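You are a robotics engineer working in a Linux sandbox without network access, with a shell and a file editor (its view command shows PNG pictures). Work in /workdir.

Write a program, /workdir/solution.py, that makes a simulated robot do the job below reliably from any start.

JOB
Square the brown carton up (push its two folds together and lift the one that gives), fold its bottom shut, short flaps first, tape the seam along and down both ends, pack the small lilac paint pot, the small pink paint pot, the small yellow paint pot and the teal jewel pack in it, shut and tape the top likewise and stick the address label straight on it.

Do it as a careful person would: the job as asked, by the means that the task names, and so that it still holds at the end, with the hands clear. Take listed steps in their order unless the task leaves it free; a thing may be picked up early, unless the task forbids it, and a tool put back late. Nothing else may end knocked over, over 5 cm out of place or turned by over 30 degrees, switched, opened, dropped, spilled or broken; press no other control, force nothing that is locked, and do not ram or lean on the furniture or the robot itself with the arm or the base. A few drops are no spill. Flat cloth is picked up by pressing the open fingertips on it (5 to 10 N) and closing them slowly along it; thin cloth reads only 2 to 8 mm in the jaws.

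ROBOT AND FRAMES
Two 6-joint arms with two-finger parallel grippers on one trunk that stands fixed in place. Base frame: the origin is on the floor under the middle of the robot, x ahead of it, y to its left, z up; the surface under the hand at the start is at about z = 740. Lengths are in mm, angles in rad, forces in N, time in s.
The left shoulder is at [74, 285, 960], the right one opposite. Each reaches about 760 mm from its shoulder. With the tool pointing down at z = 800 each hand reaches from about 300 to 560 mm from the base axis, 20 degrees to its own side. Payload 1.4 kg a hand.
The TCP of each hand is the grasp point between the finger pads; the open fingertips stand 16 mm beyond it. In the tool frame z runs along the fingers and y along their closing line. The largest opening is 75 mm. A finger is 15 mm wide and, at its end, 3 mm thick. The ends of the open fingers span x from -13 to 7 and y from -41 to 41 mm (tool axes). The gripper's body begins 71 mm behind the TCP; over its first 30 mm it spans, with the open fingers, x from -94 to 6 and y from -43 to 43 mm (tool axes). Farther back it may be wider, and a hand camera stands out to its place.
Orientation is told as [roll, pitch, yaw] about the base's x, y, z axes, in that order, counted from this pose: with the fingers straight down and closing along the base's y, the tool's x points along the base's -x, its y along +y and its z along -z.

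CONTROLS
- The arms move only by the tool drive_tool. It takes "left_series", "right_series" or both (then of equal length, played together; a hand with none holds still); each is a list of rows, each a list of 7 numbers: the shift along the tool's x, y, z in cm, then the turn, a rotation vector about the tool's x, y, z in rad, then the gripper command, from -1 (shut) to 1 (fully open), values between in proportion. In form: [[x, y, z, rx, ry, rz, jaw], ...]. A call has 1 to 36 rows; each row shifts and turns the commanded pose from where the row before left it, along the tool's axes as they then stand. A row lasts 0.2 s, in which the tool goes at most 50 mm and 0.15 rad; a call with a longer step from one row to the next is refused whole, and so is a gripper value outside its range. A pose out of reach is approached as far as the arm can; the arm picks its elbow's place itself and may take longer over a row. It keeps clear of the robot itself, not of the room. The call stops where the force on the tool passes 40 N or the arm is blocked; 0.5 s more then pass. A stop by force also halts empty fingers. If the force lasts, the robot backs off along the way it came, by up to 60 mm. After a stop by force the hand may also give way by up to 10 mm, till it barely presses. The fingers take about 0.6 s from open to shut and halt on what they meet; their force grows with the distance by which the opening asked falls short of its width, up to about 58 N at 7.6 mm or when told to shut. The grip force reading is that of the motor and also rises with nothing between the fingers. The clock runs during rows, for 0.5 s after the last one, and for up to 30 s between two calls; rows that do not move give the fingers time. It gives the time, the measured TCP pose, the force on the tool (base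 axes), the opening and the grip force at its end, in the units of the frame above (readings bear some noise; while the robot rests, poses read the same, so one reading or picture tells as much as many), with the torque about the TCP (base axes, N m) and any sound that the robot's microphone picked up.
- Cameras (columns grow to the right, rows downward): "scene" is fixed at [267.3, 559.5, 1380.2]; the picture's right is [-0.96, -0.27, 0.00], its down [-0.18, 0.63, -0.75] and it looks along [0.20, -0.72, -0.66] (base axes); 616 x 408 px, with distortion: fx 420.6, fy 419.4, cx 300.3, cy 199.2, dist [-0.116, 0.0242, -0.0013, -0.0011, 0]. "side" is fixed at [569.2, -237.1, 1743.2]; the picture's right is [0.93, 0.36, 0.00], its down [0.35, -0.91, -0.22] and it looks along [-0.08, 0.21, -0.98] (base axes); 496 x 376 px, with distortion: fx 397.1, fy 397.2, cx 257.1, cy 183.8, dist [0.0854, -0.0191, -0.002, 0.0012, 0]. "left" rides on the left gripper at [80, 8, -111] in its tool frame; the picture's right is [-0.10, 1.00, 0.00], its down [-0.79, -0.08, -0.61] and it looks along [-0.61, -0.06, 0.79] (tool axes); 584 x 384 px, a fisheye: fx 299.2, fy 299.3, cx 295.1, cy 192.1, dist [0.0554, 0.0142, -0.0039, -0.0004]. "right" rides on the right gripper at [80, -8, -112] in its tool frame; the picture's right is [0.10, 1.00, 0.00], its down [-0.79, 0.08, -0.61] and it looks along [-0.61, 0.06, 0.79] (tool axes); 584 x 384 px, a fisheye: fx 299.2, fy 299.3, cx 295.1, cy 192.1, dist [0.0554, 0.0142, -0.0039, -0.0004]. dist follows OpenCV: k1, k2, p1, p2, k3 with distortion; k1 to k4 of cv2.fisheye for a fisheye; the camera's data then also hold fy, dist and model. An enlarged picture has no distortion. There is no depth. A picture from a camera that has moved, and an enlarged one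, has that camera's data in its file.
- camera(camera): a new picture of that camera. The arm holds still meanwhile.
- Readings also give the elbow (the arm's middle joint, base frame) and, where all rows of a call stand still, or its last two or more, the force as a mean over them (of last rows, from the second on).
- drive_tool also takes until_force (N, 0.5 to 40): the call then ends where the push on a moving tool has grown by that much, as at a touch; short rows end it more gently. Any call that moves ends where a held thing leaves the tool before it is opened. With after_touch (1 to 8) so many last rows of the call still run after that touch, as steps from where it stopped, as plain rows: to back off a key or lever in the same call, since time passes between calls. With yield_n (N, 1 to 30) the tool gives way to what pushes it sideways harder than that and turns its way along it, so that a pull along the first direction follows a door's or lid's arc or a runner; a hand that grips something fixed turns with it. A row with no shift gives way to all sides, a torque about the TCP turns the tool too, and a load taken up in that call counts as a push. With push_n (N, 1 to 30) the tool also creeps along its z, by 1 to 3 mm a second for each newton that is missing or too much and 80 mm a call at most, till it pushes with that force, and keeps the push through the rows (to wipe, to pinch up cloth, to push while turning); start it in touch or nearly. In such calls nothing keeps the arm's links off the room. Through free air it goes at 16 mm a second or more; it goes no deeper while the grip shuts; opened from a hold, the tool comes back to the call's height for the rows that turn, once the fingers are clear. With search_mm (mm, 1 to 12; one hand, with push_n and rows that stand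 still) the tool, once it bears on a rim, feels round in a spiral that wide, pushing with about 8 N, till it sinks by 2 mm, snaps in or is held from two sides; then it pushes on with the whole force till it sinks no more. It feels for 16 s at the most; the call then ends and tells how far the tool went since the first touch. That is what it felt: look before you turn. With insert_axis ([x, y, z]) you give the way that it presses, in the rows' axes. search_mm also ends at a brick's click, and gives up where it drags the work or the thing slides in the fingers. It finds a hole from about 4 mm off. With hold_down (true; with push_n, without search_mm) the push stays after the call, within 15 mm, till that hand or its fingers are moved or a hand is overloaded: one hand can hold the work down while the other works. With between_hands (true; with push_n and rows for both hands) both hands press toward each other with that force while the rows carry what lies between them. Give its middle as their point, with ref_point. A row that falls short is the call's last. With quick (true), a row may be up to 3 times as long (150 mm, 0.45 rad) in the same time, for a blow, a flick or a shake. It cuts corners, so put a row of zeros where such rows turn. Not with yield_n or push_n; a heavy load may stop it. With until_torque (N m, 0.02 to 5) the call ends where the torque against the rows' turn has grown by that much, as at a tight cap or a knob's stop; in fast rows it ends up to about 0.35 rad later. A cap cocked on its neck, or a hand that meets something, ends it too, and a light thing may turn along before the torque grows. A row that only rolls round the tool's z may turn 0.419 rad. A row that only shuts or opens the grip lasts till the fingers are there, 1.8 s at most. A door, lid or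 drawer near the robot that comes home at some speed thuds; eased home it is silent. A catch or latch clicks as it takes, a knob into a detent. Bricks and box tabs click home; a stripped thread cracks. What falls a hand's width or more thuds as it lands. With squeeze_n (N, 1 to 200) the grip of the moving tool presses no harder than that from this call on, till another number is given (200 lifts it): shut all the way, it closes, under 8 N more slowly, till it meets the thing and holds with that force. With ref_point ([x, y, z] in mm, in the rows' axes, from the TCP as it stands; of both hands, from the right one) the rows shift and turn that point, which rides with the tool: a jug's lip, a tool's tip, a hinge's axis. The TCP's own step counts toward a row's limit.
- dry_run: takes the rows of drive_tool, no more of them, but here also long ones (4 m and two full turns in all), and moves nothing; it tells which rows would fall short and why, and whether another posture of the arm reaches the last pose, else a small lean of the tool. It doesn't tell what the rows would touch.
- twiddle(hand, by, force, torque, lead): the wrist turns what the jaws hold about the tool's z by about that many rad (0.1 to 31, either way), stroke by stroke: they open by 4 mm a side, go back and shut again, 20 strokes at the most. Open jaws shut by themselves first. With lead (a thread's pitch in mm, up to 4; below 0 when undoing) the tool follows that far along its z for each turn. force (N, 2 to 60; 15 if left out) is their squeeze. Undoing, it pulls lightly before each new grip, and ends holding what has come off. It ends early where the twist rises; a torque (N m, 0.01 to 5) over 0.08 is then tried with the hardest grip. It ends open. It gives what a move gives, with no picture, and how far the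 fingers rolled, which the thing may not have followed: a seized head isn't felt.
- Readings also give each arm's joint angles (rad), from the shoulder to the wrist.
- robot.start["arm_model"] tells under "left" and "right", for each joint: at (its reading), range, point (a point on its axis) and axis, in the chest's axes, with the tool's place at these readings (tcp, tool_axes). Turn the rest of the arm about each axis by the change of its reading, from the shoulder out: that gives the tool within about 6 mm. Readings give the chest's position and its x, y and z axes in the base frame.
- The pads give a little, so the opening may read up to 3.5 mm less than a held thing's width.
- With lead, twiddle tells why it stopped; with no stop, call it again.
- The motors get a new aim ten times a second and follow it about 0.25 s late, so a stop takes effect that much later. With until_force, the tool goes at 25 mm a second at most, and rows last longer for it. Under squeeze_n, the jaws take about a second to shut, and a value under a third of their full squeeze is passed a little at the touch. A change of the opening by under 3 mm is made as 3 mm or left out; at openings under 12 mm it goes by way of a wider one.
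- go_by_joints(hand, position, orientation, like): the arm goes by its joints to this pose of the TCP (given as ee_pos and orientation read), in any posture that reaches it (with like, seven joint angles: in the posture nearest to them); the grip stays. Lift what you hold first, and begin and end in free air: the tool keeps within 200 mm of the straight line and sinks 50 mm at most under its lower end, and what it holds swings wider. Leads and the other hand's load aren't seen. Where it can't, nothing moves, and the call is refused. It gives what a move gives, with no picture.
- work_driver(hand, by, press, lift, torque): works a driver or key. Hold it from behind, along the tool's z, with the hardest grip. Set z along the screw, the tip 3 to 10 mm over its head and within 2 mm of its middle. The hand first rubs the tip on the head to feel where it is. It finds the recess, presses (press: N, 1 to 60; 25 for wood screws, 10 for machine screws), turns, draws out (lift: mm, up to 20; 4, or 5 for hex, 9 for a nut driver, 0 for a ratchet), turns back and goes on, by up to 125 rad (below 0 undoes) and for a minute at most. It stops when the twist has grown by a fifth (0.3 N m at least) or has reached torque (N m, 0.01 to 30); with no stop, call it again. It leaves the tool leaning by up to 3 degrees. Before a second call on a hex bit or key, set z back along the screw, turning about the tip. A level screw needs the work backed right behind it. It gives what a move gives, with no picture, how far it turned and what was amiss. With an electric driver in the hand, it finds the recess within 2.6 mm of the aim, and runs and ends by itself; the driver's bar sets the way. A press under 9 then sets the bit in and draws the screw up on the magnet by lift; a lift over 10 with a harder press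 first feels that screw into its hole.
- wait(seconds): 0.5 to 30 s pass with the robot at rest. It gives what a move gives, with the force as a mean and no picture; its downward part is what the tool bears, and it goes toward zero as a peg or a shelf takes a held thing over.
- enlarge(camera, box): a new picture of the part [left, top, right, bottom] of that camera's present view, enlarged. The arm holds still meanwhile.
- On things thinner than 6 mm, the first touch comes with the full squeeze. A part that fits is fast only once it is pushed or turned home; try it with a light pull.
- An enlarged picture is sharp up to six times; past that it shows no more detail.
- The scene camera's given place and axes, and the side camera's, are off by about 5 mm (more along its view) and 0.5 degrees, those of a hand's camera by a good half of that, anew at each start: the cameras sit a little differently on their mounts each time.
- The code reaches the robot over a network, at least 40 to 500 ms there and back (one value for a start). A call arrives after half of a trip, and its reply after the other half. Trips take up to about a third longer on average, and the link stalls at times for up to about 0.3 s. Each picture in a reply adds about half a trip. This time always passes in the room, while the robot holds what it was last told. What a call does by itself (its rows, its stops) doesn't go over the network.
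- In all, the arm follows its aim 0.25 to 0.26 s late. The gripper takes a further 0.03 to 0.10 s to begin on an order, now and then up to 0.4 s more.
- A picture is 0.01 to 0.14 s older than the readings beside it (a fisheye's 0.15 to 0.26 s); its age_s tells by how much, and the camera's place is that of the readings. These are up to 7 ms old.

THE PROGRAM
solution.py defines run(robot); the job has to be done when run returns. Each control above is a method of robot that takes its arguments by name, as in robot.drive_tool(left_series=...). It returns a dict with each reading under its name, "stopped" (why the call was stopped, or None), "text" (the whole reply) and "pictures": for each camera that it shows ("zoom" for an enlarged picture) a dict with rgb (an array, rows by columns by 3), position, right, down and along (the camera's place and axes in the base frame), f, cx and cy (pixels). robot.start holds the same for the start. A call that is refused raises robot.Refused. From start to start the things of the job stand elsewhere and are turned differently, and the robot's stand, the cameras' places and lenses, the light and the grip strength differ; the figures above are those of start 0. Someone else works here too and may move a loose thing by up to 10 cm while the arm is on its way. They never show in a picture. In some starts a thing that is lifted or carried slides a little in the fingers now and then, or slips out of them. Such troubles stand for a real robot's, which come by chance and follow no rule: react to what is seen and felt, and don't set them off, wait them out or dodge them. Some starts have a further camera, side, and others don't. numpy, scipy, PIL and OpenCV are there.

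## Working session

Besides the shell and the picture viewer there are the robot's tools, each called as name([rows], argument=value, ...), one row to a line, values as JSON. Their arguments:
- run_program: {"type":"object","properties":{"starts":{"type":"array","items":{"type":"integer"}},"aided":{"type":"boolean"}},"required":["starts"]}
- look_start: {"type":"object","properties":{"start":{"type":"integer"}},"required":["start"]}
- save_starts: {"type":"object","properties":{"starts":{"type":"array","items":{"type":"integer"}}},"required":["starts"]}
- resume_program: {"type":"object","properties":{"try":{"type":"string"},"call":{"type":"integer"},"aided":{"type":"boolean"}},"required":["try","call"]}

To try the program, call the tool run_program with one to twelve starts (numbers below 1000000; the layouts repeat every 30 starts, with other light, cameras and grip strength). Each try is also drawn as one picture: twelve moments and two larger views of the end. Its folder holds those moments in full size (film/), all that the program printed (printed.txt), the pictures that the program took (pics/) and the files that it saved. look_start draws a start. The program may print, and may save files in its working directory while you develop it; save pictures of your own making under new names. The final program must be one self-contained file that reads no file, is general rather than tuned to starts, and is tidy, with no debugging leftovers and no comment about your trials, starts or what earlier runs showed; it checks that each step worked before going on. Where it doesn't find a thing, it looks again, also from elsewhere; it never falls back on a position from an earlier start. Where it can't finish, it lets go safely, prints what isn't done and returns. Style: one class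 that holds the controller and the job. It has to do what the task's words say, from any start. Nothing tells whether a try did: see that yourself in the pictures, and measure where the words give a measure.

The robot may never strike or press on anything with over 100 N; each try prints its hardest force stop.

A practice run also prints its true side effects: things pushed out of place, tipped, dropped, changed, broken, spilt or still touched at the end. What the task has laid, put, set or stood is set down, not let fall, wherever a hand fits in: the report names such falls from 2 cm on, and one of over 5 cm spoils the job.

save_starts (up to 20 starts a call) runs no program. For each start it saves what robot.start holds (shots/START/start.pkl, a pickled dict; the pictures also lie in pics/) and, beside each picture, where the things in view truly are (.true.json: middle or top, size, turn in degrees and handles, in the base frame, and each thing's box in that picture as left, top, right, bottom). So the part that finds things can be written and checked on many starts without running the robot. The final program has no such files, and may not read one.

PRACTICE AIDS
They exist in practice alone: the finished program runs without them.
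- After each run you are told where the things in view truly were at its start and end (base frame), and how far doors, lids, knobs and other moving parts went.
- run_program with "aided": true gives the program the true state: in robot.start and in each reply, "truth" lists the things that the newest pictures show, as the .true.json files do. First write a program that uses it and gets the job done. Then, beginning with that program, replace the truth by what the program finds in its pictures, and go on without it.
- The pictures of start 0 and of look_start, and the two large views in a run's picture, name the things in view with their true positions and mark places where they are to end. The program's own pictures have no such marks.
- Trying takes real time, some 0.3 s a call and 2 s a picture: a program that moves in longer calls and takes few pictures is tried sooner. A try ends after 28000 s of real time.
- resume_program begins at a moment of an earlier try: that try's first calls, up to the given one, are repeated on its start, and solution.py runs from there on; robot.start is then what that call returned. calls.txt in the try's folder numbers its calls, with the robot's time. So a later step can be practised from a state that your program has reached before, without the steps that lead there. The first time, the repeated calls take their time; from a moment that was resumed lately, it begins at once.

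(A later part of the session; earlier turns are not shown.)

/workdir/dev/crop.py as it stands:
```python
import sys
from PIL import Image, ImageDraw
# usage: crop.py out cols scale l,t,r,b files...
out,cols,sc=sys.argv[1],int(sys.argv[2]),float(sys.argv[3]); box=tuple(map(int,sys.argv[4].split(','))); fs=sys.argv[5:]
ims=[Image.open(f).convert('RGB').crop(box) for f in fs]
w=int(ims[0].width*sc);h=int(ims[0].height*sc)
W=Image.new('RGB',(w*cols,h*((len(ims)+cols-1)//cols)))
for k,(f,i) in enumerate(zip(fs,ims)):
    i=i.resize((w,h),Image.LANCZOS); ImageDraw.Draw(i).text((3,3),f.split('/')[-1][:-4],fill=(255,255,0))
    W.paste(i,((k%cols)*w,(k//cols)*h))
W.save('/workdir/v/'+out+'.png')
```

```bash
cd /workdir; cat src/e_find.py src/f_plan.py src/g_goods.py src/k_pack.py
```

```text
    # ------------------------------------------------------------ keeping track of things

    def inset(self, points):
        """How far points lie inside the table's near and side edges."""
        own = (points - self.table.at) @ turn('z', self.table.yaw)
        return np.minimum(own[..., 0], np.minimum(own[..., 1], self.table.shape[0] - own[..., 1]))

    def note(self, name, place):
        self.places[name], self.things[name] = place, blocks_of(name, place)
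        return place

    def forget(self, name):
        self.things.pop(name, None)
        return self.places.pop(name)

    def search(self, views, name, allowed=True):
        """Find a thing anywhere on the table."""
        kind = KINDS[name]
        for guess in scout(views, kind.marks, kind.yaws, (self.inset(MAP) > 10) & allowed):
            if guess.match > .05:
                place = fit(views, kind.model, guess._replace(shape=(2,) * (name == 'blank')), (5, *kind.spread))
                if place.match > {'card': .15, 'label': .2}.get(name, .45) and place.doubt[:2].max() < 3:
                    return place
        return None

    def map_table(self, shots):
        """Find the table and everything on it, and level the calibration by them."""
        shots, found = [self.tinted(shot) for shot in shots], {}
        small = ('tape gun', 'label', *GOODS)
        for names, reaches in ((small[:1], (20, 14, 10, 7, 5, 4)), (small, (8, 6, 4, 3, 3)), ((*small, 'blank', 'card'), ())):
            views = [self.place(shot) for shot in shots]
            self.table = table_frame(views)
            found.update((name, place) for name in names if name not in found
                         for place in [self.search(views, name)] if place)
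            self.level(shots, found, reaches)
        for name, place in found.items():
            self.note(name, fit(views, KINDS[name].model, place, (2, *KINDS[name].spread)))
        corner, axes, width = self.table.at, turn('z', self.table.yaw), self.table.shape[0]
        self.things['room'] = [block(corner, axes, (-900, -500, 0), (1500, 2, 2000))]
        beside = ((MAP - corner) @ axes)[(votes(views, 'teal', TABLE + 20) > .3) & (self.inset(MAP) < 0)]
        beside = beside[(beside[:, 0] > 0) & (beside[:, 1] > width)]
        if len(beside) > 100:
            low, high = np.percentile(beside, (1, 99), 0)
            self.things['room'].append(block(corner, axes, (*low[:2] - 10, 0), (*high[:2] + 10, TABLE + 45)))
        for h in HANDS:
            self.goal[h] = Way(*self.pose(h), *self.goal[h][2:])

    def pictures_of(self, point):
        """Views from the fixed cameras, and from the hand cameras that face a point."""
        names = list(self.fixed)
        for h in HANDS:
            (p, R), (offset, axes) = self.pose(h), self.mount[h]
            if unit(point - p - R @ offset) @ R @ axes[:, 2] > .55:
                names.append(h)
        return [self.look(name) for name in names]

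    def watch(self, hand, point, distance, aside=0):
        """Take a hand to where its camera has a clear view of a point."""
        offset, axes = self.mount[hand]
        ahead, ways = bearing(point - BASE[hand]) + aside, []
        for share, tilt, swing in itertools.product((1, .8, 1.25, 1.6), (25, 10, 40, 55, 0), (0, 20, -20, 40, -40)):
            R = aim(ahead - SIDE[hand] * swing, tilt)
            ways.append(Way(point - R @ (axes @ unit((0, -.3, 1)) * distance * share + offset), R, OPEN, STILL))
            if self.ease(hand, ways[-1:], floor=25) > 25:
                return self.travel(hold=4, **{hand: ways[-1]})
        return self.travel(hold=4, **{hand: PARK[hand]})

    def middle(self, name):
        blocks = self.things[name]
        return np.mean([b.centre for b in blocks], 0)

    def track(self, views, name):
        """A thing's place in some views: where it was last, or else near there. None if it is not made out."""
        kind, last = KINDS[name], self.places[name]

        def sure(place):
            return place and place.match > (.3 if name == 'label' else .5) and place.doubt[:2].max() < 1.5

        place = fit(views, kind.model, last, (6, *kind.spread))
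        if name == 'blank' and place.match < .75:
            starts = [last._replace(shape=(opening,)) for opening in (2, 12, 25, 40, 55, 70, 85)]
            last = place = max((fit(views, kind.model, start, (14, 6, 6)) for start in starts), key=lambda p: p.match)
        if not sure(place) and name in ('blank', 'carton'):
            lump = [('brown', TABLE + 12 + (self.middle(name)[2] - TABLE) * .8, np.vstack([ring(35), ring(75)]))]
            peak = next(scout(views, lump, [0], (self.inset(MAP) > 0) & (norm(MAP - last.at) < 280))).at - self.middle(name)
            starts = [nudged(last, np.r_[xy, yaw, np.zeros(len(last.shape))]) for yaw in (0, -20, 20, -40, 40)
                      for xy in np.vstack([(0, 0), peak[:2], peak[:2] + ring(45, count=6)])]
            stiff = np.r_[30, 15, np.minimum(kind.spread[1:], 2)]
            place = max((fit(views, kind.model, start, stiff) for start in starts), key=lambda p: p.match)
            place = fit(views, kind.model, place, (6, *kind.spread))
        elif not sure(place):
            place = self.search(views, name, norm(MAP - last.at) < 260)
        return place if sure(place) else None

    def locate(self, name, hands=HANDS):
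        """Measure a thing's place anew; where that fails, some hands go to look from elsewhere."""
        for aside in (0, 35, -35, None):
            place = self.track(self.pictures_of(self.middle(name)), name)
            if place:
                return self.note(name, place)
            if aside is not None:
                for h in hands:
                    self.watch(h, self.middle(name), 400, aside)
        raise Trouble(f'the {name} is not to be seen')

    def inspect(self, name, hands=HANDS):
        """Step back and measure a thing's place."""
        for h in hands:
            self.watch(h, self.middle(name), 400)
        return self.locate(name, hands)

    def seek(self, name):
        """Look all over the right half of the table for a thing that has not been seen."""
        for x, y in ((200, 150), (400, 150), (120, 330), (300, 380), (150, 750), (400, 750)):
            point = self.table.at + turn('z', self.table.yaw) @ vec(x, y, TABLE)
            self.watch('right' if y < 500 else 'left', point, 330)
            place = self.search(self.pictures_of(point), name)
            if place:
                return self.note(name, place)
        raise Trouble(f'the {name} is nowhere to be seen')

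    # ------------------------------------------------------------ planning
    # A recipe gives, for a hand and a style, some legs: lists of ways in the frame of the thing worked on.
    # A task holds a recipe and the styles to choose from for each hand that takes part.

    def styled(self, hand, place, recipe, styles, ignore, floor=-math.inf):
        """The legs of the first style that leaves a hand ample room, or else of the best, and that room."""
        best = None
        for style in styles:
            legs = [carried(place, leg) for leg in recipe(hand, *style)]
            value = self.ease(hand, sum(legs, []), ignore, floor)
            if value > floor:
                best, floor = legs, value
            if floor >= AMPLE:
                break
        return best, floor

    def rehearse(self, name, place, tasks, ignore=(), floor=-math.inf):
        """The least room that some tasks leave with the thing at that place, and the spheres that the arms pass."""
        least, passed = math.inf, [NOTHING]
        for task in tasks:
            for h, (recipe, styles) in task.items():
                legs, value = self.styled(h, place, recipe, styles, (name, 'table', *HANDS, *ignore), floor)
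                if legs is None:
                    return floor, None
                least = min(least, value)
                passed += [self.spheres(h, chain(h, self.solve(h, way)[0]), way) for way in sum(legs, [])]
        return least, np.vstack(passed)

    @staticmethod
    def on_the_way(name, start, end, sweep, count=5):
        """The blocks of a thing at some places between two; at the last it also sweeps so far ahead."""
        change = np.r_[(end.at - start.at)[:2], end.yaw - start.yaw, np.zeros(len(start.shape))]
        way = [blocks_of(name, nudged(start, change * share)) for share in np.linspace(0, 1, count)]
        return way[:-1] + [way[-1] + blocks_of(name, end._replace(at=end.at + sweep * heading(end.yaw))) * (sweep > 0)]

    def in_the_way(self, passed, blocks):
        """Those of the goods that stand in the way of some spheres and blocks, the nearest first."""
        names = [name for name in GOODS if name in self.things and
                 min(room(passed, self.things[name]).min(), room(shell(self.things[name]), blocks).min(initial=99)) < 10]
        return sorted(names, key=lambda name: norm(self.middle(name) - BASE['right']))

    def choose_station(self, name, ideal, swings, tasks, feet, sweep, bonus, reach=150):
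        """A place near the ideal one at which a thing stands firm and the tasks can be done, and the room left."""
        now = self.places[name]
        fixtures = [CHEST] + [b for other, blocks in self.things.items() if other not in (name, *GOODS) for b in blocks]
        steps = np.arange(-reach, reach + 1, 25)
        wishes = [(math.hypot(x, y, 3 * swing), now._replace(at=ideal.at + vec(x, y, 0), yaw=ideal.yaw + swing))
                  for x, y, swing in itertools.product(steps, steps, swings) if math.hypot(x, y) <= reach]
        wishes.append((math.hypot(norm(now.at - ideal.at), 3 * (now.yaw - ideal.yaw)) - bonus, now))
        best, least = None, 600
        for cost, place in sorted(wishes, key=lambda wish: wish[0]):
            floor = AMPLE - (least - cost) / 15
            value = min(AMPLE, self.inset(place.at + feet @ turn('z', place.yaw).T).min())
            if value > floor:
                way = self.on_the_way(name, now, place, sweep)
                first, *rest = (room(shell(blocks), fixtures) for blocks in way)
                value = min(value, rest[-1].min() + 5, (np.min(rest, 0) - np.minimum(first, 5)).min() * 3 + AMPLE + 6)
            if value > floor:
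                left, passed = self.rehearse(name, place, tasks, GOODS, floor)
                value = min(value, left)
            if value > floor:
                cost += 15 * (AMPLE - value) + 50 * len(self.in_the_way(passed, sum(way, [])))
                if cost < least:
                    best, least = (place, value), cost
        if best is None:
            raise Trouble(f'there is no room on the table to work on the {name}')
        return best

    def approach(self, name, task, ignore=()):
        """Take the hands to the start of a task and look again from there; returns each hand's legs."""
        for _ in range(4):
            place, plan = self.places[name], {}
            for h, (recipe, choice) in task.items():
                plan[h], value = self.styled(h, place, recipe, choice, (name, 'table', *HANDS, *ignore))
                if value < -15:
                    raise Trouble(f'the {h} hand cannot get at the {name}')
            for h in HANDS:
                if h not in task and self.cargo[h] is None:
                    self.stand_by(h)
            self.travel(hold=4, **{h: legs[0][0] for h, legs in plan.items()})
            now = self.track(self.pictures_of(self.middle(name)), name)
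            if now is None:
                now = self.inspect(name, [h for h in HANDS if self.cargo[h] is None])
                if norm(now.at - place.at) < 8 and abs(now.yaw - place.yaw) < 4:
                    self.travel(**{h: legs[0][0] for h, legs in plan.items()})
            self.note(name, now)
            if norm(now.at - place.at) < 8 and abs(now.yaw - place.yaw) < 4:
                return self.moved_along(plan, place, now)
        raise Trouble(f'the {name} does not stay put')

    @staticmethod
    def moved_along(plan, old, new):
        change = Place(new.at - turn('z', new.yaw - old.yaw) @ old.at, new.yaw - old.yaw)
        return {h: [carried(change, leg) for leg in legs] for h, legs in plan.items()}

    def stand_by(self, hand):
        if self.stride(self.goal[hand], PARK[hand], 20, .2) > 1:
            self.travel(**{hand: PARK[hand]._replace(jaw=OPEN)})

    def follow(self, plan, leg, hands=HANDS, **options):
        """Play one leg of a plan."""
        return self.move(**{h: legs[leg] for h, legs in plan.items() if h in hands}, **options)

    # ------------------------------------------------------------ the goods

    @staticmethod
    def grasping(hand, name, azimuth, tilt, sideways=0):
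        R = lean(azimuth, sideways, tilt)
        way = Way(UP * (757 if name == 'jewel pack' else 769), R, 64, STILL)
        above = shifted(way, UP * 55 - R[:, 2] * 15)
        return [above], [shifted(way, UP * 30)], [way], [shifted(way, UP * 22, jaw=0)]

    def grasps(self, name, place):
        """The styles in which to take a thing, the most upright first."""
        ahead = bearing(place.at - BASE['right']) - place.yaw
        if name == 'jewel pack':
            square = ahead - wrap(ahead, 180)
            styles = itertools.product([square + d for d in (0, 15, -15, 30, -30)] + [square + 180], range(-24, 61, 8), (0, 12, -12))
            cost = lambda azimuth, tilt, sideways: max(tilt, -2 * tilt) + 1.5 * abs(wrap(azimuth, 180)) + 1.5 * abs(sideways)
        else:
            styles = itertools.product([ahead + d for d in range(-75, 76, 15)], range(-18, 65, 6), (0, 15, -15))
            cost = lambda azimuth, tilt, sideways: max(tilt, -2 * tilt) + .15 * abs(azimuth - ahead) + 5 * abs(sideways)
        return [(name, *style) for style in sorted(styles, key=lambda style: cost(*style))]

    def take(self, name, depth=0):
        """Pick up one of the goods; returns its axes in the hand's."""
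        for _ in range(4):
            if name not in self.places:
                self.seek(name)
            self.stand_by('left')
            self.watch('right', self.middle(name), 230)
            place = self.locate(name, ['right'])
            task = {'right': (self.grasping, self.grasps(name, place))}
            if depth < 2:
                self.clear_for(name, task, depth + 1)
            plan = self.approach(name, task)
            self.follow(plan, 1, step=15)
            self.settle('right')
            self.follow(plan, 2, step=8)
            self.settle('right', tries=1)
            self.grip('right', 0, squeeze_n=14)
            place, (p, R) = self.places[name], self.pose('right')
            if 36 < self.width('right') < 52:
                if name == 'jewel pack':
                    place = place._replace(yaw=place.yaw + wrap(bearing(R[:, 1]) - 90 - place.yaw, 180))
                place = place._replace(at=place.at - R[:, 1] * (1, 1, 0) * ((self.middle(name) - p) @ R[:, 1]))
                self.hold = hold_of(name, place, (p, R))
                self.cargo['right'] = self.hold[1]
                self.things.pop(name)
                self.follow(plan, 3, step=8, hold=2)
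                if self.holds(name):
                    return R.T @ turn('z', place.yaw)
            else:
                self.grip('right', 64)
                self.follow(plan, 0, step=15)
        raise Trouble(f'the {name} does not come up')

    def holds(self, name):
        """Whether the right hand still has it; if not, it is taken to lie under the hand."""
        if self.width('right') > 30:
            return True
        self.cargo['right'] = None
        self.move(right=shifted(self.goal['right'], UP * 50, jaw=OPEN))
        self.note(name, self.places[name]._replace(at=self.goal['right'].p * (1, 1, 0)))
        return False

    def let_go(self, name, place):
        self.grip('right', 58)
        self.cargo['right'] = None
        self.note(name, place)

    def free_spots(self, name, passed, blocks, toward):
        """Places for one of the goods, out of the way of some spheres and blocks, each after its cost."""
        spots = MAP[::5, ::5].reshape(-1, 3)
        reach = norm((spots - BASE['right'])[:, :2])
        spots = spots[(self.inset(spots) > 42) & (reach > 200) & (reach < 620)]
        probes = np.c_[spots + UP * 760, np.full(len(spots), 42 if name == 'jewel pack' else 24)]
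        others = [CHEST] + [b for other, parts in self.things.items() if other != name for b in parts]
        gap = np.min([clearance(probes, b) for b in others + blocks], 0)
        low = passed[passed[:, 2] - passed[:, 3] < 800]
        if len(low):
            gap = np.minimum(gap, (spatial.distance.cdist(probes[:, :2], low[:, :2]) - low[:, 3]).min(1) - probes[:, 3])
        reach = norm((spots - BASE['right'])[:, :2])
        cost = (4 * np.maximum(55 - gap, 0) + 2 * np.maximum(reach - 440, 0) + 2 * np.maximum(290 - reach, 0)
                + 3 * np.maximum(270 - norm(spots - vec(*WORK, 0)), 0) + .2 * norm(spots - toward))
        return [(cost[k], spots[k]) for k in np.argsort(cost) if gap[k] > 15][:60]

    def setting(self, name, passed, blocks):
        """The legs by which the right hand sets what it holds down at the best free spot."""
        old, R, best, least = self.places[name].at, self.pose('right')[1], None, math.inf
        for (cost, spot), swing in itertools.product(self.free_spots(name, passed, blocks, old) + [(900, old)], (0, 30, -30, 60, -60)):
            G = turn('z', bearing(spot - BASE['right']) - bearing(old - BASE['right']) + swing) @ R
            way = Way(spot + UP * TABLE - G @ self.hold[0], G, 0, STILL, NOTHING)
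            ways = shifted(way, UP * 55), shifted(way, UP * 14), shifted(way, UP * 1.5), shifted(way, UP * 50, jaw=58)
            floor = AMPLE - (least - cost) / 20
            with self.reserving(blocks):
                value = min(AMPLE, self.ease('right', [ways[0], ways[1]._replace(jaw=58), ways[3]], ('table', *HANDS), floor))
            if value > floor:
                best, least = [[way] for way in ways], cost + 20 * (AMPLE - value)
        return best

    def relocate(self, name, passed, blocks, depth=0):
        """Set one of the goods down elsewhere, within easy reach."""
        for _ in range(3):
            axes = self.take(name, depth)
            plan = {'right': self.setting(name, passed, blocks)}
            if self.convey(name, plan['right'][0][0]):
                self.follow(plan, 1, step=12)
                self.settle('right', tries=1)
                self.follow(plan, 2, step=5)
                p, R = self.pose('right')
                self.let_go(name, Place((p + R @ self.hold[0]) * (1, 1, 0), bearing(R @ axes[:, 0])))
                return self.follow(plan, 3, step=15)
        raise Trouble(f'the {name} keeps slipping')

    def convey(self, name, way):
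        """Carry what the right hand holds to a pose; False if it is lost on the way."""
        inward = unit((BASE['right'] - self.goal['right'].p) * (1, 1, 0))
        lifts = [shifted(self.goal['right'], UP * 35 + inward * back) for back in (0, 15, 30, -15)]
        self.move(right=max(lifts, key=lambda lift: min(5, self.ease('right', [lift], ['table']))), step=12)
        for via in self.route('right', way):
            for _ in range(3):
                if not self.holds(name):
                    return False
                if not self.move(right=via, step=30, by_joints=True):
                    break
        return self.holds(name)

    @contextlib.contextmanager
    def reserving(self, blocks):
        self.things['reserved'] = blocks
        yield
        del self.things['reserved']

    def access(self, name, tilt=90):
        """The room that there is to take one of the goods with the hand tilted by no more than so much."""
        styles = [style for style in self.grasps(name, self.places[name]) if style[2] <= tilt]
        return self.rehearse(name, self.places[name], [{'right': (self.grasping, styles)}], (*GOODS, 'blank'))[0]

    def gather(self):
        """While the blank lies flat, move those of the goods that would be hard to get at beside the standing carton."""
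        places = self.usual(PACKING + (0, 1.6 * self.table.yaw), 50 - self.table.yaw / 2), self.usual(WORK + (25, 0), 25)
        blocks = [block(place.at, turn('z', place.yaw), (-120, -85, TABLE), (120, 85, 920)) for place in places]
        for name in sorted(GOODS, key=lambda name: norm(self.middle(name) - BASE['right'])):
            with self.reserving(blocks):
                later = self.access(name)
            if later < min(self.access(name) - 3, 9) or name in self.in_the_way(NOTHING, blocks):
                self.relocate(name, NOTHING, blocks)

    def make_room(self, passed, blocks, depth=0, spare=None):
        for name in self.in_the_way(passed, blocks):
            if name != spare:
                self.relocate(name, passed, blocks, depth)

    def clear_for(self, name, task, depth=0):
        if self.rehearse(name, self.places[name], [task])[0] < 3:
            self.make_room(self.rehearse(name, self.places[name], [task], GOODS)[1], [], depth, spare=name)

    def position(self, name, mover, ideal, swings, tasks, feet, sweep=0):
        """Clear a place at which some tasks can be done, and have the mover bring a thing there."""
        for bonus in (70, 110, 160, 250):
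            station = self.choose_station(name, ideal, swings, tasks, feet, sweep, bonus)[0]
            self.make_room(self.rehearse(name, station, tasks, GOODS)[1],
                           sum(self.on_the_way(name, self.places[name], station, sweep, 9), []))
            if station is self.places[name]:
                return
            mover(station)

    # ------------------------------------------------------------ turning over and packing

    @staticmethod
    def flipping(hand, R):
        """Pinched near its near end, the carton swings down, is set on its far edge and rolls on onto its taped bottom."""
        out = vec(0, SIDE[hand], 0)

        def pinch(x, z, spin=0, gap=0, force=5.5):
            return touch(vec(x, 0, z) + out * (78.5 + gap), turn('y', spin) @ R, -out, -force * out)

        arc = [(-15 + 220 * s, TABLE + 220 * c, 10) for c, s, _ in map(heading, (10, 20, 30, 38))]
        return ([pinch(-85, 838, 0, 35, 0)], [pinch(-85, 826, 0, 12, 0)], [pinch(-85, 826)],
                [pinch(-70, 880, -5), pinch(-40, 935, -15), pinch(-15, 972, -25), pinch(-15, 972, 10)],
                [pinch(*point) for point in (*arc, (125, 880, 10), (125, 838, 10))], [pinch(125, 838, 10, 0, 0), pinch(125, 845, 10, 40, 0)])

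    def turning(self):
        return {h: (self.flipping, [(R,) for R in self.pinches(vec(0, SIDE[h], 0), bearing(vec(*WORK, 0) - BASE[h]) - 25)])
                for h in HANDS}

    def flip(self):
        for _ in range(3):
            self.set_up(25, range(-24, 25, 6), [self.turning()], sweep=50)
            plan, place = self.approach('carton', self.turning()), self.places['carton']
            self.follow(plan, 1, step=12)
            self.settle(*HANDS)
            self.follow(plan, 2, step=4, hold=2)
            self.follow(plan, 3, step=7, swing=.05, hold=3)
            if norm(self.pose('left')[0] - self.pose('right')[0]) < norm(self.goal['left'].p - self.goal['right'].p) - 18:
                self.move(**{h: shifted(self.goal[h], 40 * SIDE[h] * heading(place.yaw + 90), force=STILL) for h in HANDS})
                self.inspect('carton')
                continue
            self.follow(plan, 4, step=6, swing=.05, hold=3)
            self.follow(plan, 5, step=10)
            self.note('carton', Place(place.at + 38 * heading(place.yaw), place.yaw, (RIM['top'], 90, 0, 0, 0, 0)))
            now = self.inspect('carton')
            if (now.at - place.at) @ heading(place.yaw) < 125:
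                return
            self.note('carton', now._replace(shape=place.shape))
        raise Trouble('the carton does not turn over')

    @staticmethod
    def lowering(hand, name, hold, R):
        """The hand leans inside the carton so that what it holds comes down in its quarter of the floor."""
        foot, cargo = hold
        way = Way(vec(*SLOTS[name], FLOOR + 3 - ((cargo[:, :3] - foot) @ R[2]).min()) - R @ foot, R, 0, STILL, cargo)
        over = Way(way.p * (.5, .3, 0) + UP * 968, turn('y', -18) @ R if R[0, 2] < .15 else R, 0, STILL, cargo)
        ajar = way._replace(jaw=56, cargo=cargo[:0])
        halfway = shifted(way, 85 * UP - way.p * (0, .3, 0))
        return ([over], [halfway, shifted(way, 45 * UP)], [way],
                [shifted(ajar, 40 * UP), *(w._replace(jaw=56, cargo=ajar.cargo) for w in (halfway, over))])

    def packing(self, name, hold, leeway=5):
        """The task of setting one of the goods in the carton; its styles are sorted by the room that they leave."""
        walls_ = [block(STILL, turn('z', angle), (half, -115, TABLE), (half + 4, 115, RIM['top'] + FLAP))
                  for angle, half in ((0, 110), (180, 110), (90, 75), (-90, 75))]
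        foot, cargo = hold
        upright, rated = unit(cargo[:, :3].mean(0) - foot), []
        for azimuth, sideways, tilt in itertools.product((0, -10, 10), (12, 17, 22), range(-12, 25, 3)):
            R = lean(azimuth, sideways * np.sign(SLOTS[name][1]), tilt)
            way = self.lowering('right', name, hold, R)[2][0]
            spheres = gripper(56)
            gap = room(np.c_[way.p + spheres[:, :3] @ R.T, spheres[:, 3]], walls_).min()
            slant = math.degrees(math.acos((R @ upright)[2]))
            rated.append((min(gap, 10) - max(slant - 20, 0) / 2 - abs(azimuth) / (3 if name == 'jewel pack' else 10), R))
        rated.sort(key=lambda pair: -pair[0])
        return {'right': (self.lowering, [(name, hold, R) for value, R in rated[:3 * leeway] if value > rated[0][0] - leeway])}

    def put_in(self, name):
        for _ in range(4):
            if self.access(name, 24) < 5:
                self.relocate(name, NOTHING, [])
            self.take(name)
            for leeway in (5, 10, 20):
                task = self.packing(name, self.hold, leeway)
                legs, value = self.styled('right', self.places['carton'], *task['right'], ('carton', 'table', *HANDS))
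                if value > 1:
                    break
            if not self.convey(name, legs[0][0]):
                continue
            plan = self.approach('carton', task)
            if not self.holds(name):
                continue
            self.follow(plan, 1, step=12)
            self.settle('right')
            self.follow(plan, 2, step=6)
            self.settle('right', tries=1)
            self.grip('right', 56)
            self.cargo['right'] = None
            self.follow(plan, 3, step=14, hold=4)
            carton = self.places['carton']
            self.places[name] = Place(carton.at + turn('z', carton.yaw) @ vec(*SLOTS[name], FLOOR - TABLE), carton.yaw)
            self.packed[name] = fit([self.look('right')], KINDS[name].model, self.forget(name), (8, 10), 16)
            return
        raise Trouble(f'the {name} does not get into the carton')

    def pack(self):
        tasks = {name: self.packing(name, hold_of(name, Place(STILL, 0), self.grasping('right', name, 0, 12)[2][0])) for name in GOODS}
        while tasks:
            self.set_up(50, range(-30, 31, 10), list(tasks.values()), PACKING, overhang=35)
            name = min(tasks, key=lambda name: norm(self.places[name].at - BASE['right']))
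            self.put_in(name)
            del tasks[name]
```

```bash
cd /workdir; cat dev/tail.py x/e2.py dev/ideal.py; cat dev/lg.sh
```

```text
# ================================================================ DEV ONLY
import pickle, re, sys, os, time, traceback
np.set_printoptions(precision=1, suppress=True, linewidth=170)
LOG = open('log.txt', 'a')
def log(*a): print(*a, file=LOG, flush=True)
class Dev(Packer):
    n = 0; T = {}; verbose = False
    def call(s, control, **k):
        r = super().call(control, **k); s.n += 1
        s.T = dict(s.T, **{t['name']: t for t in r.get('truth', [])}); s.fresh = {t['name']: t for t in r.get('truth', [])}
        if 'left_ee_pos' in r:
            notes = [l for l in r['text'].split('\n') if l.strip() and not re.match(r'(t:|left_|right_|chest|left joints|right joints|pictures|hardest|stops so)', l)]
            if notes or r['stopped']: log(f'#{s.n} note:', repr(r['stopped']), *notes)
        return r
    def move(s, left=None, right=None, **k):
        st = super().move(left, right, **k)
        if s.verbose: s.report(*[h for h, w in zip(HANDS, (left, right)) if w is not None])
        return st
    def look(s, name):
        v = super().look(name); os.makedirs('views', exist_ok=True); keep(f'views/{s.n:03d}_{name}', (v, s.fresh)); return v
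    def report(s, *hands):
        for h in hands:
            p, R = s.pose(h); log(f'#{s.n}', h[0], 'at', p, 'err', p - s.goal[h].p, 'rot', np.degrees(rot_vector(R @ s.goal[h].R.T)), 'F', vec(s.reply.get(h + '_mean force', s.reply[h + '_ft_force'])), 'w', s.width(h))
    def save(s, name=''):
        d = {k: v for k, v in s.__dict__.items() if k not in ('robot', 'reply', 'spy', 'move')}
        pickle.dump(pack(d), open(f'st_{s.n}.pkl', 'wb')); log('== saved', name, 'at call', s.n, 't', s.reply['t']); print('saved', name, s.n)
    def restore(s, run, n): s.__dict__.update(unpack(pickle.load(open(f'/workdir/runs/{run}/st_{n}.pkl', 'rb'))))
    def bl(s, *a):
        T = getattr(s, 'fresh', {}); o = ''
        for n, t in sorted(T.items(), key=lambda x: x[0].split()[::-1]):
            if 'now' in t and abs(t['now']) > 1.5 and not (n.endswith('wall') and abs(t['now'] - 90) < 3): o += ' ' + ''.join(w[0] for w in n.split()[2:]).rstrip('f') + '=%d' % t['now']
        t = T.get('brown carton inside'); c = T.get('brown carton')
        log(f'#{s.n}', *a, 'T:', o, t and (t['top'], t['yaw']), c and c.get('tilt'))
def pack(x):
    if isinstance(x, tuple) and hasattr(x, '_fields'): return ('__nt__', type(x).__name__, [pack(v) for v in x])
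    if isinstance(x, dict): return {k: pack(v) for k, v in x.items()}
    if isinstance(x, (list, tuple)): return type(x)(pack(v) for v in x)
    return x
def unpack(x):
    if isinstance(x, tuple) and len(x) == 3 and isinstance(x[0], str) and x[0] == '__nt__': return globals()[x[1]](*[unpack(v) for v in x[2]])
    if isinstance(x, dict): return {k: unpack(v) for k, v in x.items()}
    if isinstance(x, (list, tuple)): return type(x)(unpack(v) for v in x)
    return x
def keep(name, x): pickle.dump(pack(x), open(name + '.pkl', 'wb'))
def fetch(f): return unpack(pickle.load(open(f, 'rb')))
def resume(robot, run=None, n=0):
    s = Dev.__new__(Dev); s.robot = robot; s.reply = robot.start
    s.contact = dict.fromkeys(HANDS, 10 * UP); s.cargo = dict.fromkeys(HANDS); s.things = {}
    if run: s.restore(run, n); return s
    shots, s.mount, s.T, s.fixed = fetch('/workdir/runs/040_start24/shots.pkl'); s.error, s.clear = fetch('/workdir/v/err24.pkl')
    s.command, s.bias, s.load, s.n = {}, {}, dict.fromkeys(HANDS), n; s.goal = {h: Way(jaw=robot.start[h + '_width']) for h in HANDS}
    for h in HANDS:
        s.call('go_by_joints', hand=h, position=s.reply[h + '_ee_pos'], orientation=s.reply[h + '_orientation'])
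    for h in HANDS: s.adopt(h)
    return s
def zoom(s, name, P, w=80):
    v = s.__dict__.setdefault('fx', {}).get(name) if name in s.fixed else None
    if v is None: v = s.fx[name] = s.look(name)
    hh, ww = v.rgb.shape[:2]; u, t = project(v, P); u = np.clip(u, w, ww - w); t = np.clip(t, w * hh / ww, hh - w * hh / ww)
    return s.call('enlarge', camera=name, box=[int(u - w), int(t - w * hh / ww), int(u + w), int(t + w * hh / ww)])['pictures']['zoom']
def boxT(s):
    t = s.T.get('brown carton inside'); return vec(t['top']), t['yaw']
def marg(h, ways): return min(inverse(h, w[0], w[1])[1] for w in ways)
def peek(s, hand, P, d, az, tilt, roll=0):
    "hand pose whose camera has P a little above its picture centre, d away"
    R = aim(az, tilt, roll); o, A = s.mount[hand]
    return Way(vec(P) - R @ (A @ unit(vec(0, -.3, 1))) * d - R @ o, R, OPEN)
def ortho(v, o, G, x0, x1, y0, y1, z, k=.5):
    "plane z of frame (o,G); x to the right, y up; ticks every 10/50"
    im = lookup(v.rgb, project(v, grid(o + G @ vec(x0, y1, z), G[:, 0] * k, -G[:, 1] * k, (x1 - x0) / k, (y1 - y0) / k)), cv2.INTER_CUBIC).copy()
    for x in range(-(-x0 // 10) * 10, x1, 10):
        for y in range(-(-y0 // 10) * 10, y1, 10):
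            cv2.circle(im, (int((x - x0) / k), int((y1 - y) / k)), 1 if x % 50 == 0 and y % 50 == 0 else 0, (255, 255, 0), -1)
        if x % 50 == 0: cv2.putText(im, str(x), (int((x - x0) / k) - 8, 10), 0, .33, (255, 255, 255))
    for y in range(-(-y0 // 50) * 50, y1, 50): cv2.putText(im, str(y), (0, int((y1 - y) / k) + 3), 0, .33, (255, 255, 255))
    return im
def show(ims, cols=2, name='a'):
    h, w = max(i.shape[0] for i in ims), max(i.shape[1] for i in ims); W = np.zeros((h * -(-len(ims) // cols), w * cols, 3), np.uint8)
    for k, i in enumerate(ims): W[k // cols * h:k // cols * h + i.shape[0], k % cols * w:k % cols * w + i.shape[1]] = i if i.ndim == 3 else i[..., None]
    cv2.imwrite(f'/workdir/v/{name}.png', W[:, :, ::-1])
def truth_of(T, name):
    try:
        if name == 'tape gun':
            t = T['red tape gun']; return vec(t['centre']) + turn('z', t['yaw']) @ vec(141.5, -50, 0), t['yaw']
        if name == 'label': t = T['address label']; return vec(t['centre']), t['yaw'] + 90
        if name == 'blank': t = T['brown carton']; return vec(t['centre']), t['yaw'] + 180
        if name == 'carton': t = T['brown carton inside']; return vec(t['top']), t['yaw']
        t = [v for k, v in T.items() if k.endswith(name.replace(' pot', ' paint pot'))][0]; return vec(t['centre']), t['yaw']
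    except Exception: return None
def brief(a):
    if isinstance(a, Place): return '(%.0f %.0f %.0f°)' % (*a.at[:2], a.yaw)
    if isinstance(a, (float, np.floating)): return '%.0f' % a
    return str(a) if isinstance(a, (str, int)) else None
def traced(name):
    f = getattr(Packer, name)
    def g(s, *a, **k):
        s.depth = getattr(s, 'depth', 0) + 1; log(f'#{s.n} t{s.reply["t"]:.0f}', '>' * s.depth, name, *filter(None, map(brief, a)))
        try: r = f(s, *a, **k)
        finally: s.depth -= 1
        if name == 'choose_station': log('    station', brief(r[0]), round(r[1]))
        return r
    setattr(Dev, name, g)
def _note(s, name, p):
    if p.doubt is not None and sys._getframe(1).f_code.co_name in ('locate', 'approach', 'seek', 'map_table'):
        t = truth_of(getattr(s, 'fresh', {}), name)
        log(f'#{s.n}   saw', name, brief(p), vec(p.shape).round() if len(p.shape) else '', 'm%.2f' % p.match, *(('err', (p.at - t[0])[:2], '%.1f°' % wrap(p.yaw - t[1], 180) * ('pot' not in name)) if t else ()))
        if name in ('blank', 'carton'): s.bl()
    return Packer.note(s, name, p)
Dev.note = _note
def _follow(s, plan, leg, hands=HANDS, **k):
    st = Packer.follow(s, plan, leg, hands, **k)
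    if s.verbose is not None: log(f'#{s.n}   leg', leg, *[f'{h[0]} err {(s.pose(h)[0] - s.goal[h].p).round()} F {vec(s.reply[h + "_ft_force"]).round()} w{s.width(h):.0f}' for h in plan if h in hands], st or '')
    if getattr(s, 'spy', None): s.spy()
    return st
Dev.follow = _follow
for _n in ('choose_station relocate take convey seek inspect slide_blank open_blank tip_up swing_gun grasp_gun bring fold_shorts fold_longs fetch_gun regrip_gun lay_gun tape tape_seam flip pack put_in stick_label peel return_gun close').split():
    if hasattr(Packer, _n): traced(_n)
def attempt(s, *steps):
    for step in steps:
        name, *a = step if isinstance(step, tuple) else (step,)
        try: getattr(s, name)(*a); s.depth = 0; s.save(name)
        except Exception as e:
            log(traceback.format_exc()[-900:]); print('FAILED', name, repr(e)); return False
    return True
def started(robot):
    s = Dev(robot); s.begin(); shots = s.survey(); s.swing_to(**PARK); keep('shots', (shots, s.mount, s.T, s.fixed))
    s.calibrate(shots); s.map_table(shots); s.gun_home = s.places['tape gun']; s.save('mapped'); return s
def again(robot):
    "resume from the newest state saved on this start at this moment"
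    import glob
    start = re.search(r'_start(\d+)', os.getcwd()).group(1)
    for f in sorted(glob.glob(f'/workdir/runs/*_start{start}/log.txt'), reverse=True):
        for n, t in re.findall(r'== saved .* at call (\d+) t ([\d.]+)', open(f).read()):
            if -.15 < robot.start['t'] - float(t) < 6:
                s = resume(robot, f.split('/')[-2], int(n)); [s.__dict__.setdefault(k, v) for k, v in dict(heard='', packed={}, gun_grip=(HANDLE, aim(180, 0)), gun_home=s.places.get('tape gun')).items()]; s.depth = 0; log('resumed', f, n)
                return s
    raise RuntimeError(f'no state at t {robot.start["t"]}')
def steps(s):
    return [('erect', s.erect), ('shorts1', s.fold_shorts), ('longs1', lambda: s.fold_longs([s.taping(), s.turning()], 50) or 1 / 0), ('tape1', s.tape), ('flip', s.flip), ('pack', s.pack),
            ('shorts2', s.fold_shorts), ('longs2', lambda: s.fold_longs([s.taping(), s.labelling()], 0) or 1 / 0), ('tape2', s.tape), ('label', s.stick_label), ('home', s.return_gun)]
def carry_on(s, first, last='home'):
    todo = steps(s); names = [n for n, _ in todo]
    for name, f in todo[names.index(first):names.index(last) + 1]:
        try: f(); s.depth = 0; s.save(name)
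        except Exception as e:
            log(''.join(traceback.format_exception(e)[-5:])[-900:]); print('FAILED', name, repr(e)); return False
    return True
def spying(s):
    def spy():
        f = [x.name for x in traceback.extract_stack()]
        if not {'take', 'relocate', 'slide_blank'} & set(f): s.call('camera', camera='side' if 'side' in s.fixed and {'tape_seam', 'put_in'} & set(f) else 'scene'); s.bl()
    s.spy = spy
def _feel(s):
    Packer.feel_gun(s); t = s.fresh.get('red tape gun'); (p, R), (g, A) = s.pose('left'), s.gun_grip
    log(f'#{s.n}   grip', g, 'turned', np.degrees(rot_vector(A @ aim(180, 0).T)), *(('centre err', (p + R @ A.T @ (vec(-141.5, 50, 769) - g) - vec(t['centre']))) if t else ()))
Dev.feel_gun = _feel
def rolling_log(s):
    "log the roller in the true carton's frame after each move of the left hand while it tapes"
    def move(left=None, right=None, **k):
        st = Dev.move(s, left, right, **k); f = [x.name for x in traceback.extract_stack()]
        if left is not None and 'tape_seam' in f and 'approach' not in f and 'travel' not in f:
            if getattr(s, 'zooming', 0): zoom(s, s.zooming, s.pose('left')[0] + s.pose('left')[1] @ s.contact['left'], 50)
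            p, R = s.pose('left'); c, yaw = boxT(s); G = turn('z', s.places['carton'].yaw + wrap(yaw - s.places['carton'].yaw, 180)); top = s.places['carton'].shape[0] + 1.7
            A = G.T @ R @ s.gun_grip[1].T
            log(f'#{s.n}     roller', (p + R @ s.contact['left'] - vec(c[0], c[1], top)) @ G, 'lag', s.roller_lag(), 'lean %.0f axis' % math.degrees(math.atan2(-A[0, 0], -A[2, 0])), np.degrees(A[[0, 2], 2]), 'F', (vec(s.reply['left_ft_force']) @ G).round())
        return st
    s.move = move
def run(robot):
    s=started(robot); spying(s); carry_on(s,'erect')
"""python3 ../dev/ideal.py [layouts] [-v] : the whole job with an ideal robot; reports reach and clearance problems"""
from see1 import *
import see1, io
def _fit(views,model,place,spread,reach=None):
    f=sys._getframe(1).f_code.co_name
    return place._replace(match=0 if f=='peel' else 1-.01*(len(place.shape)==6 and (place.shape[2]==5)+(place.shape[4]==5))-(len(place.shape)==2 and place.shape[0]!=0)*.1)
import S as SS
SS.fit=_fit
class Ideal(Dev):
    verbose=None; t=0
    def call(s,control,**k):
        s.t+=k.get('seconds',.3); s.reply=dict(s.reply,t=s.t); return s.reply
    def pose(s,h): return s.goal[h][:2]
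    def width(s,h): return s.goal[h].jaw or (21.8 if h=='left' else 43)
    def look(s,n): return make_view(n,s.robot.start['pictures'][n])
    def track(s,v,name): return s.places[name]._replace(doubt=None)
    def settle(s,*h,**k): s.t+=1.2
    def save(s,name=''): pass
    def play(s,plans,**k):
        st=[f.name for f in traceback.extract_stack() if f.filename.endswith('S.py') and f.name not in('move','g','_follow','follow','swing_to','attempt')]
        leg=[f.frame.f_locals['leg'] for f in __import__('inspect').stack(0) if f.function=='_follow']
        free='travel' in st or 'convey' in st; worst={}
        for steps in zip(*plans.values()):
            for h,(c,w,b) in zip(plans,steps): s.command[h],s.goal[h],s.bias[h]=c,w,b
            for h,(c,w,b) in zip(plans,steps):
                q,m=s.solve(h,w); names=['table','chest','shoulder','arm']+[n for n,bs in s.things.items() for _ in bs]; g=s.gaps(h,q,Way(),() if free else ('table',))
                qc=inverse(h,*c)[0]; cb=body(chain(h,qc),w.jaw); o=HANDS[h=='left']; ob=body(chain(o,inverse(o,*s.command[o])[0]),s.goal[o].jaw)
                for n,v in list(zip(names,g))+[('margin',100*m+2),('cmdchest',clearance(cb,CHEST).min()+8),('cmdarm',(spatial.distance.cdist(cb[:,:3],ob[:,:3])-cb[:,3:]-ob[:,3]).min())]:
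                    if v<0 and (free or n not in (s.working,'blank','carton') and not(n=='table' and s.cargo[h] is not None)) and v<worst.get((h,n),0): worst[h,n]=v
        worst={k:v for k,v in worst.items() if v<(-8 if k[1]=='blank' else -3) or k[1] in('margin','cmdarm','cmdchest')}
        if worst: s.out.append(f' !{[n for n in st if n not in ("travel","approach","position")][-1]}{leg or ""} '+' '.join(f'{h[0]}:{n}{v:.0f}' for (h,n),v in worst.items()))
        s.t+=.2*len(next(iter(plans.values())))+.8; s.heard+='rip snap'; s.reply=dict(s.reply,t=s.t)
    def approach(s,name,*a,**k): s.working=name; return super().approach(name,*a,**k)
    def choose_station(s,name,*a,**k):
        t=time.process_time(); r=Packer.choose_station(s,name,*a,**k); f=[x.name for x in traceback.extract_stack() if x.name not in('g','position','set_up','choose_station')][-1]
        if r[0] is not s.places[name] or r[1]<8 or time.process_time()-t>4: s.out.append(f'{f[-5:]}{brief(r[0])}{r[1]:.0f}'+('' if r[0] is not s.places[name] else ' stay')+(f' cpu{time.process_time()-t:.0f}' if time.process_time()-t>4 else ''))
        return r
    def stage(s,st):
        r=Packer.stage(s,st); s.out.append('%.1f'%r[0]) if r[0]<1 else 0; return r
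    def roller_lag(s): return STILL
    def feel_gun(s): s.hold_gun(vec(-199,33.7,759.5),aim(180,3))
    def relocate(s,name,*a): p=s.places[name]; r=super().relocate(name,*a); s.out.append('reloc '+name.split()[0]+'(%d %d>%d %d)'%(*p.at[:2],*s.places[name].at[:2])); return r
STEPS=[('erect',),('close_bottom',),('flip',),('pack',),('close_top',),('stick_label',),('return_gun',)]
def setup(n):
    s,_=mapped(n,Ideal); s.out=[]; s.working=None; s.packed={}; s.heard=''; s.gun_grip=GUN_GRIP; s.gun_home=s.places['tape gun']
    s.things['room'][0]=block(s.table.at,turn('z',s.table.yaw),(-900,-500,0),(1500,2,2000))
    for h in HANDS: s.goal[h]=PARK[h]._replace(jaw=OPEN,force=STILL); s.command[h]=PARK[h][:2]
    s.close_bottom=lambda:s.close(s.turning(),50); s.close_top=lambda:s.close(s.labelling())
    return s
def job(n):
    s=setup(n); t0=time.process_time()
    for step in STEPS:
        try: getattr(s,step[0])(*step[1:])
        except Exception as e:
            s.out.append(f'FAILED {step[0]} {e!r} '+str([(f.name,f.lineno) for f in traceback.extract_tb(e.__traceback__) if f.name!='g'][-4:])); break
    return f'== {n}: sim {s.t:.0f} cpu {time.process_time()-t0:.0f}: '+'; '.join(k for k,_ in itertools.groupby(s.out)).replace(';   !','\n   !')
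if __name__=='__main__':
    ns=[int(a) for a in sys.argv[1:] if a.isdigit()] or LAYS
    for r in pmap(job,ns): print(r)
#!/bin/bash
# lg.sh run_start [from-line-regex] [width] : compact log
sed -n "/${2:-saved mapped}/,\$p" /workdir/runs/$1/log.txt | grep -v "^  File\|^    *[~^]\+$" | sed 's/\. / /g; s/\.\]/]/g; s/\[ */[/g; s/  */ /g; s/\.0\b//g' | cut -c1-${3:-130}
```

```bash
cd /workdir; dev/lg.sh 077_start24 "saved flip" 170 | grep -n "put_in\|note\|leg [123]\|saw carton\|station" | head -90; cat dev/at.py
```

```text
3:#370 t620 >> choose_station carton (380 -40 50°) 0 70
4: station (355 -15 50°) 14
6:#376 saw carton (444 39 29°) [843 88 2 -2 1 2] m0.65 err [-1.3 3.5] 1.4°
8:#377 leg 1 l err [-5 -1 0] F [-4 2 1] w0 r err [-3 1 3] F [2 -1 1] w0 
10:#380 leg 2 l err [4 1 1] F [-8 8 1] w0 r err [1 -2 -0] F [9 -5 0] w0 
12:#382 leg 3 l err [-6 -5 -1] F [-2 1 -3] w0 r err [-1 -1 -2] F [5 -2 -3] w0 
16:#389 saw carton (352 -19 52°) [843 88 1 -2 0 -2] m0.66 err [0.4 8 ] -1.3°
18:#389 t641 >> choose_station carton (380 -40 50°) 0 110
19: station (352 -19 52°) 14
20:#389 t641 >> put_in lilac pot
24:#399 leg 1 r err [-7 1 0] F [-0 -0 2] w64 
25:#402 leg 2 r err [-8 1 -2] F [-0 -0 2] w64 
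26:#405 leg 3 r err [-2 0 -2] F [-1 1 -4] w44 
28:#413 saw carton (353 -21 53°) [843 87 3 1 -1 -1] m0.64 err [0.8 6 ] -0.3°
30:#414 leg 1 r err [-2 -1 2] F [1 0 1] w44 
32:#418 note: None the right forearm leant on something, up to 8 N
33:#418 leg 2 r err [16 16 15] F [0 0 4] w44 
35:#420 note: 'stopped in row 2 (right hand): the arm was blocked (forearm on something outside); the commanded pose is now the measured one' the right forearm leant on some
36:#422 leg 3 r err [-1 -2 -11] F [0 0 -2] w56 
38:#424 t686 >> choose_station carton (380 -40 50°) 0 70
39: station (353 -21 53°) 14
40:#424 t686 >> put_in yellow pot
45:#435 leg 1 r err [-9 -3 -3] F [1 -2 2] w66 
46:#437 leg 2 r err [-5 1 -2] F [0 -1 2] w66 
47:#440 note: 'stopped in row 5 (right hand): the held thing left the tool; the commanded pose is now the measured one' stopped in row 5 (right hand): the held thing left th
48:#440 leg 3 r err [0 0 0] F [1 1 -1] w28 stopped in row 5 (right hand): the held thing left the tool; the commanded pose is now the measured one
51:#452 leg 1 r err [-8 -3 -4] F [1 -1 2] w66 
52:#455 leg 2 r err [-9 -4 -3] F [-2 -1 8] w66 
53:#458 leg 3 r err [0 1 1] F [-1 -1 -4] w44 
55:#461 leg 1 r err [-9 0 -4] F [1 -0 2] w44 
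56:#463 leg 2 r err [4 -2 1] F [-0 -1 4] w44 
57:#465 leg 3 r err [5 -1 1] F [-1 0 -3] w58 
61:#476 leg 1 r err [-4 -2 -0] F [1 -0 2] w64 
62:#479 leg 2 r err [-3 1 -1] F [1 -1 3] w64 
63:#482 leg 3 r err [-1 0 -2] F [0 0 -3] w44 
65:#490 saw carton (350 -13 50°) [843 87 2 0 -1 -0] m0.62 err [1.2 5 ] 0.6°
67:#495 saw carton (349 -12 49°) [843 86 1 0 -1 -0] m0.63 err [0.1 6 ] 0.4°
69:#496 leg 1 r err [-3 -4 -1] F [0 -0 0] w44 
71:#500 leg 2 r err [7 10 28] F [-0 -3 13] w44 
73:#504 leg 3 r err [0 -1 -5] F [-2 -1 -3] w56 
75:#506 t775 >> choose_station carton (380 -40 50°) 0 70
76: station (349 -12 49°) 14
77:#506 t775 >> put_in jewel pack
81:#515 leg 1 r err [-5 2 -0] F [-0 -1 1] w63 
82:#518 leg 2 r err [-4 1 1] F [1 0 1] w63 
83:#521 leg 3 r err [-2 0 -3] F [0 -0 -3] w44 
85:#529 saw carton (358 -9 52°) [843 86 2 1 -1 -2] m0.66 err [0.4 4.1] -0.5°
87:#534 saw carton (359 -7 52°) [843 87 1 2 -0 -4] m0.65 err [1.2 6.3] -0.5°
89:#535 leg 1 r err [-4 -3 0] F [0 0 2] w44 
91:#538 leg 2 r err [-2 1 -1] F [0 0 2] w44 
93:#542 leg 3 r err [-0 -2 -4] F [1 -1 -2] w56 
95:#544 t822 >> choose_station carton (380 -40 50°) 0 70
96: station (359 -7 52°) 14
97:#544 t822 >> put_in pink pot
101:#555 leg 1 r err [-5 -2 0] F [1 -0 2] w63 
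102:#558 leg 2 r err [-2 0 1] F [0 -0 2] w63 
103:#561 leg 3 r err [-4 1 -7] F [-1 0 -3] w44 
105:#569 saw carton (359 -6 52°) [843 88 1 -0 -1 -4] m0.71 err [0.8 6.2] -0.1°
107:#570 leg 1 r err [-3 0 1] F [-1 0 1] w44 
109:#574 note: None the right forearm leant on something, up to 5 N
110:#574 leg 2 r err [2 1 14] F [2 2 5] w44 
112:#576 note: None the right forearm leant on something, up to 8 N
113:#577 note: None the right forearm leant on something, up to 9 N
114:#578 note: None the right forearm leant on something, up to 9 N
115:#578 leg 3 r err [0 0 -5] F [4 4 1] w57 
119:#580 t864 >> choose_station carton (400 20 90°) 0 70
120: station (400 20 90°) 14
122:#587 saw carton (360 -6 52°) [843 90 2 -2 -4 -2] m0.73 err [2.3 5.5] 0.2°
124:#588 leg 1 l err [-8 5 -13] F [6 1 -1] w0 r err [-3 -1 -1] F [-3 -2 1] w0 
126:#591 leg 2 l err [-0 2 -3] F [7 7 -1] w0 r err [1 -1 2] F [-7 -12 5] w0 
128:#593 leg 3 l err [-9 -1 -6] F [4 3 -2] w0 r err [14 -1 2] F [-5 -4 0] w0 
132:#600 saw carton (407 20 92°) [843 89 2 -2 -2 -2] m0.65 err [0.3 7.2] 0.3°
134:#600 t888 >> choose_station carton (400 20 90°) 0 110
135: station (407 20 92°) 14
136:#606 saw carton (404 18 93°) [843 88 2 -3 4 -1] m0.63 err [-3.1 5.3] 0.9°
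138:#607 leg 1 l err [-5 -0 -12] F [0 1 2] w0 r err [-7 -1 -4] F [1 -1 3] w0 
140:#610 leg 2 l err [2 -1 -4] F [-3 -0 4] w0 r err [7 7 14] F [-4 0 7] w0 
142:#612 leg 3 l err [1 -4 -8] F [-2 -1 -2] w0 r err [-0 1 -0] F [-0 1 -2] w0 
144:#617 saw carton (414 18 92°) [843 88 1 90 -2 90] m0.82 err [-1 6.2] 0.1°
146:#623 saw carton (410 18 92°) [843 89 4 83 2 90] m0.69 err [-4.8 6.3] 0.1°
148:#624 leg 1 l err [-5 0 -9] F [1 1 2] w0 r err [-3 -1 -2] F [0 -1 3] w0 
150:#627 leg 2 l err [1 0 0] F [-3 2 4] w0 r err [8 6 15] F [-4 -1 7] w0 
152:#629 leg 3 l err [-1 -4 -9] F [-1 -1 -3] w0 r err [-0 -0 -2] F [-1 1 -2] w0 
154:#634 saw carton (414 18 92°) [843 88 1 90 -2 90] m0.90 err [-0.7 6.1] 0°
156:#640 saw carton (410 18 92°) [843 89 3 85 2 82] m0.72 err [-4.9 6.2] -0.2°
158:#641 leg 1 l err [-7 2 -11] F [1 0 3] w0 r err [-5 2 -2] F [-0 -0 2] w0 
160:#644 leg 2 l err [1 -0 -3] F [-3 1 5] w0 r err [7 7 14] F [-3 0 7] w0 
162:#646 leg 3 l err [1 -1 -7] F [-0 -1 -2] w0 r err [0 2 -2] F [-0 1 -2] w0 
164:#651 saw carton (414 18 93°) [843 89 1 90 -1 90] m0.87 err [-1.4 6.2] 0.5°
"""at.py run out cols scale l,t,r,b call... : pictures taken by these calls"""
import sys,re,os,subprocess
run=sys.argv[1]; calls=[l.split() for l in open(f'/workdir/runs/{run}/calls.txt') if l[0].isdigit()]
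pics=sorted((f for f in os.listdir(f'/workdir/runs/{run}/pics') if f.endswith('png') and not f.startswith('000')),key=lambda f:int(f.split('_')[0]))
shots=[int(c[0]) for c in calls if c[3] in('camera','enlarge')][-len(pics):]; m=dict(zip(shots,pics))
fs=[f'/workdir/runs/{run}/pics/'+m[int(c)] for c in sys.argv[6:]]
subprocess.run(['python3','/workdir/dev/crop.py',*sys.argv[2:6],*fs])
```

```bash
cd /workdir; awk '$1>=410 && $1<=424' runs/077_start24/calls.txt | cut -c1-100; python3 dev/at.py 077_start24 a 3 2.5 130,90,370,290 415 419 423 497 501 505
```

```text
410 670.3 s camera
411 670.5 s camera
412 670.6 s camera
413 670.7 s camera
414 674.0 s drive_tool
415 674.1 s camera
416 675.1 s drive_tool
417 676.1 s drive_tool
418 678.3 s drive_tool
419 678.4 s camera
420 679.9 s drive_tool
421 681.7 s drive_tool
422 686.1 s drive_tool
423 686.2 s camera
424 686.3 s camera
```

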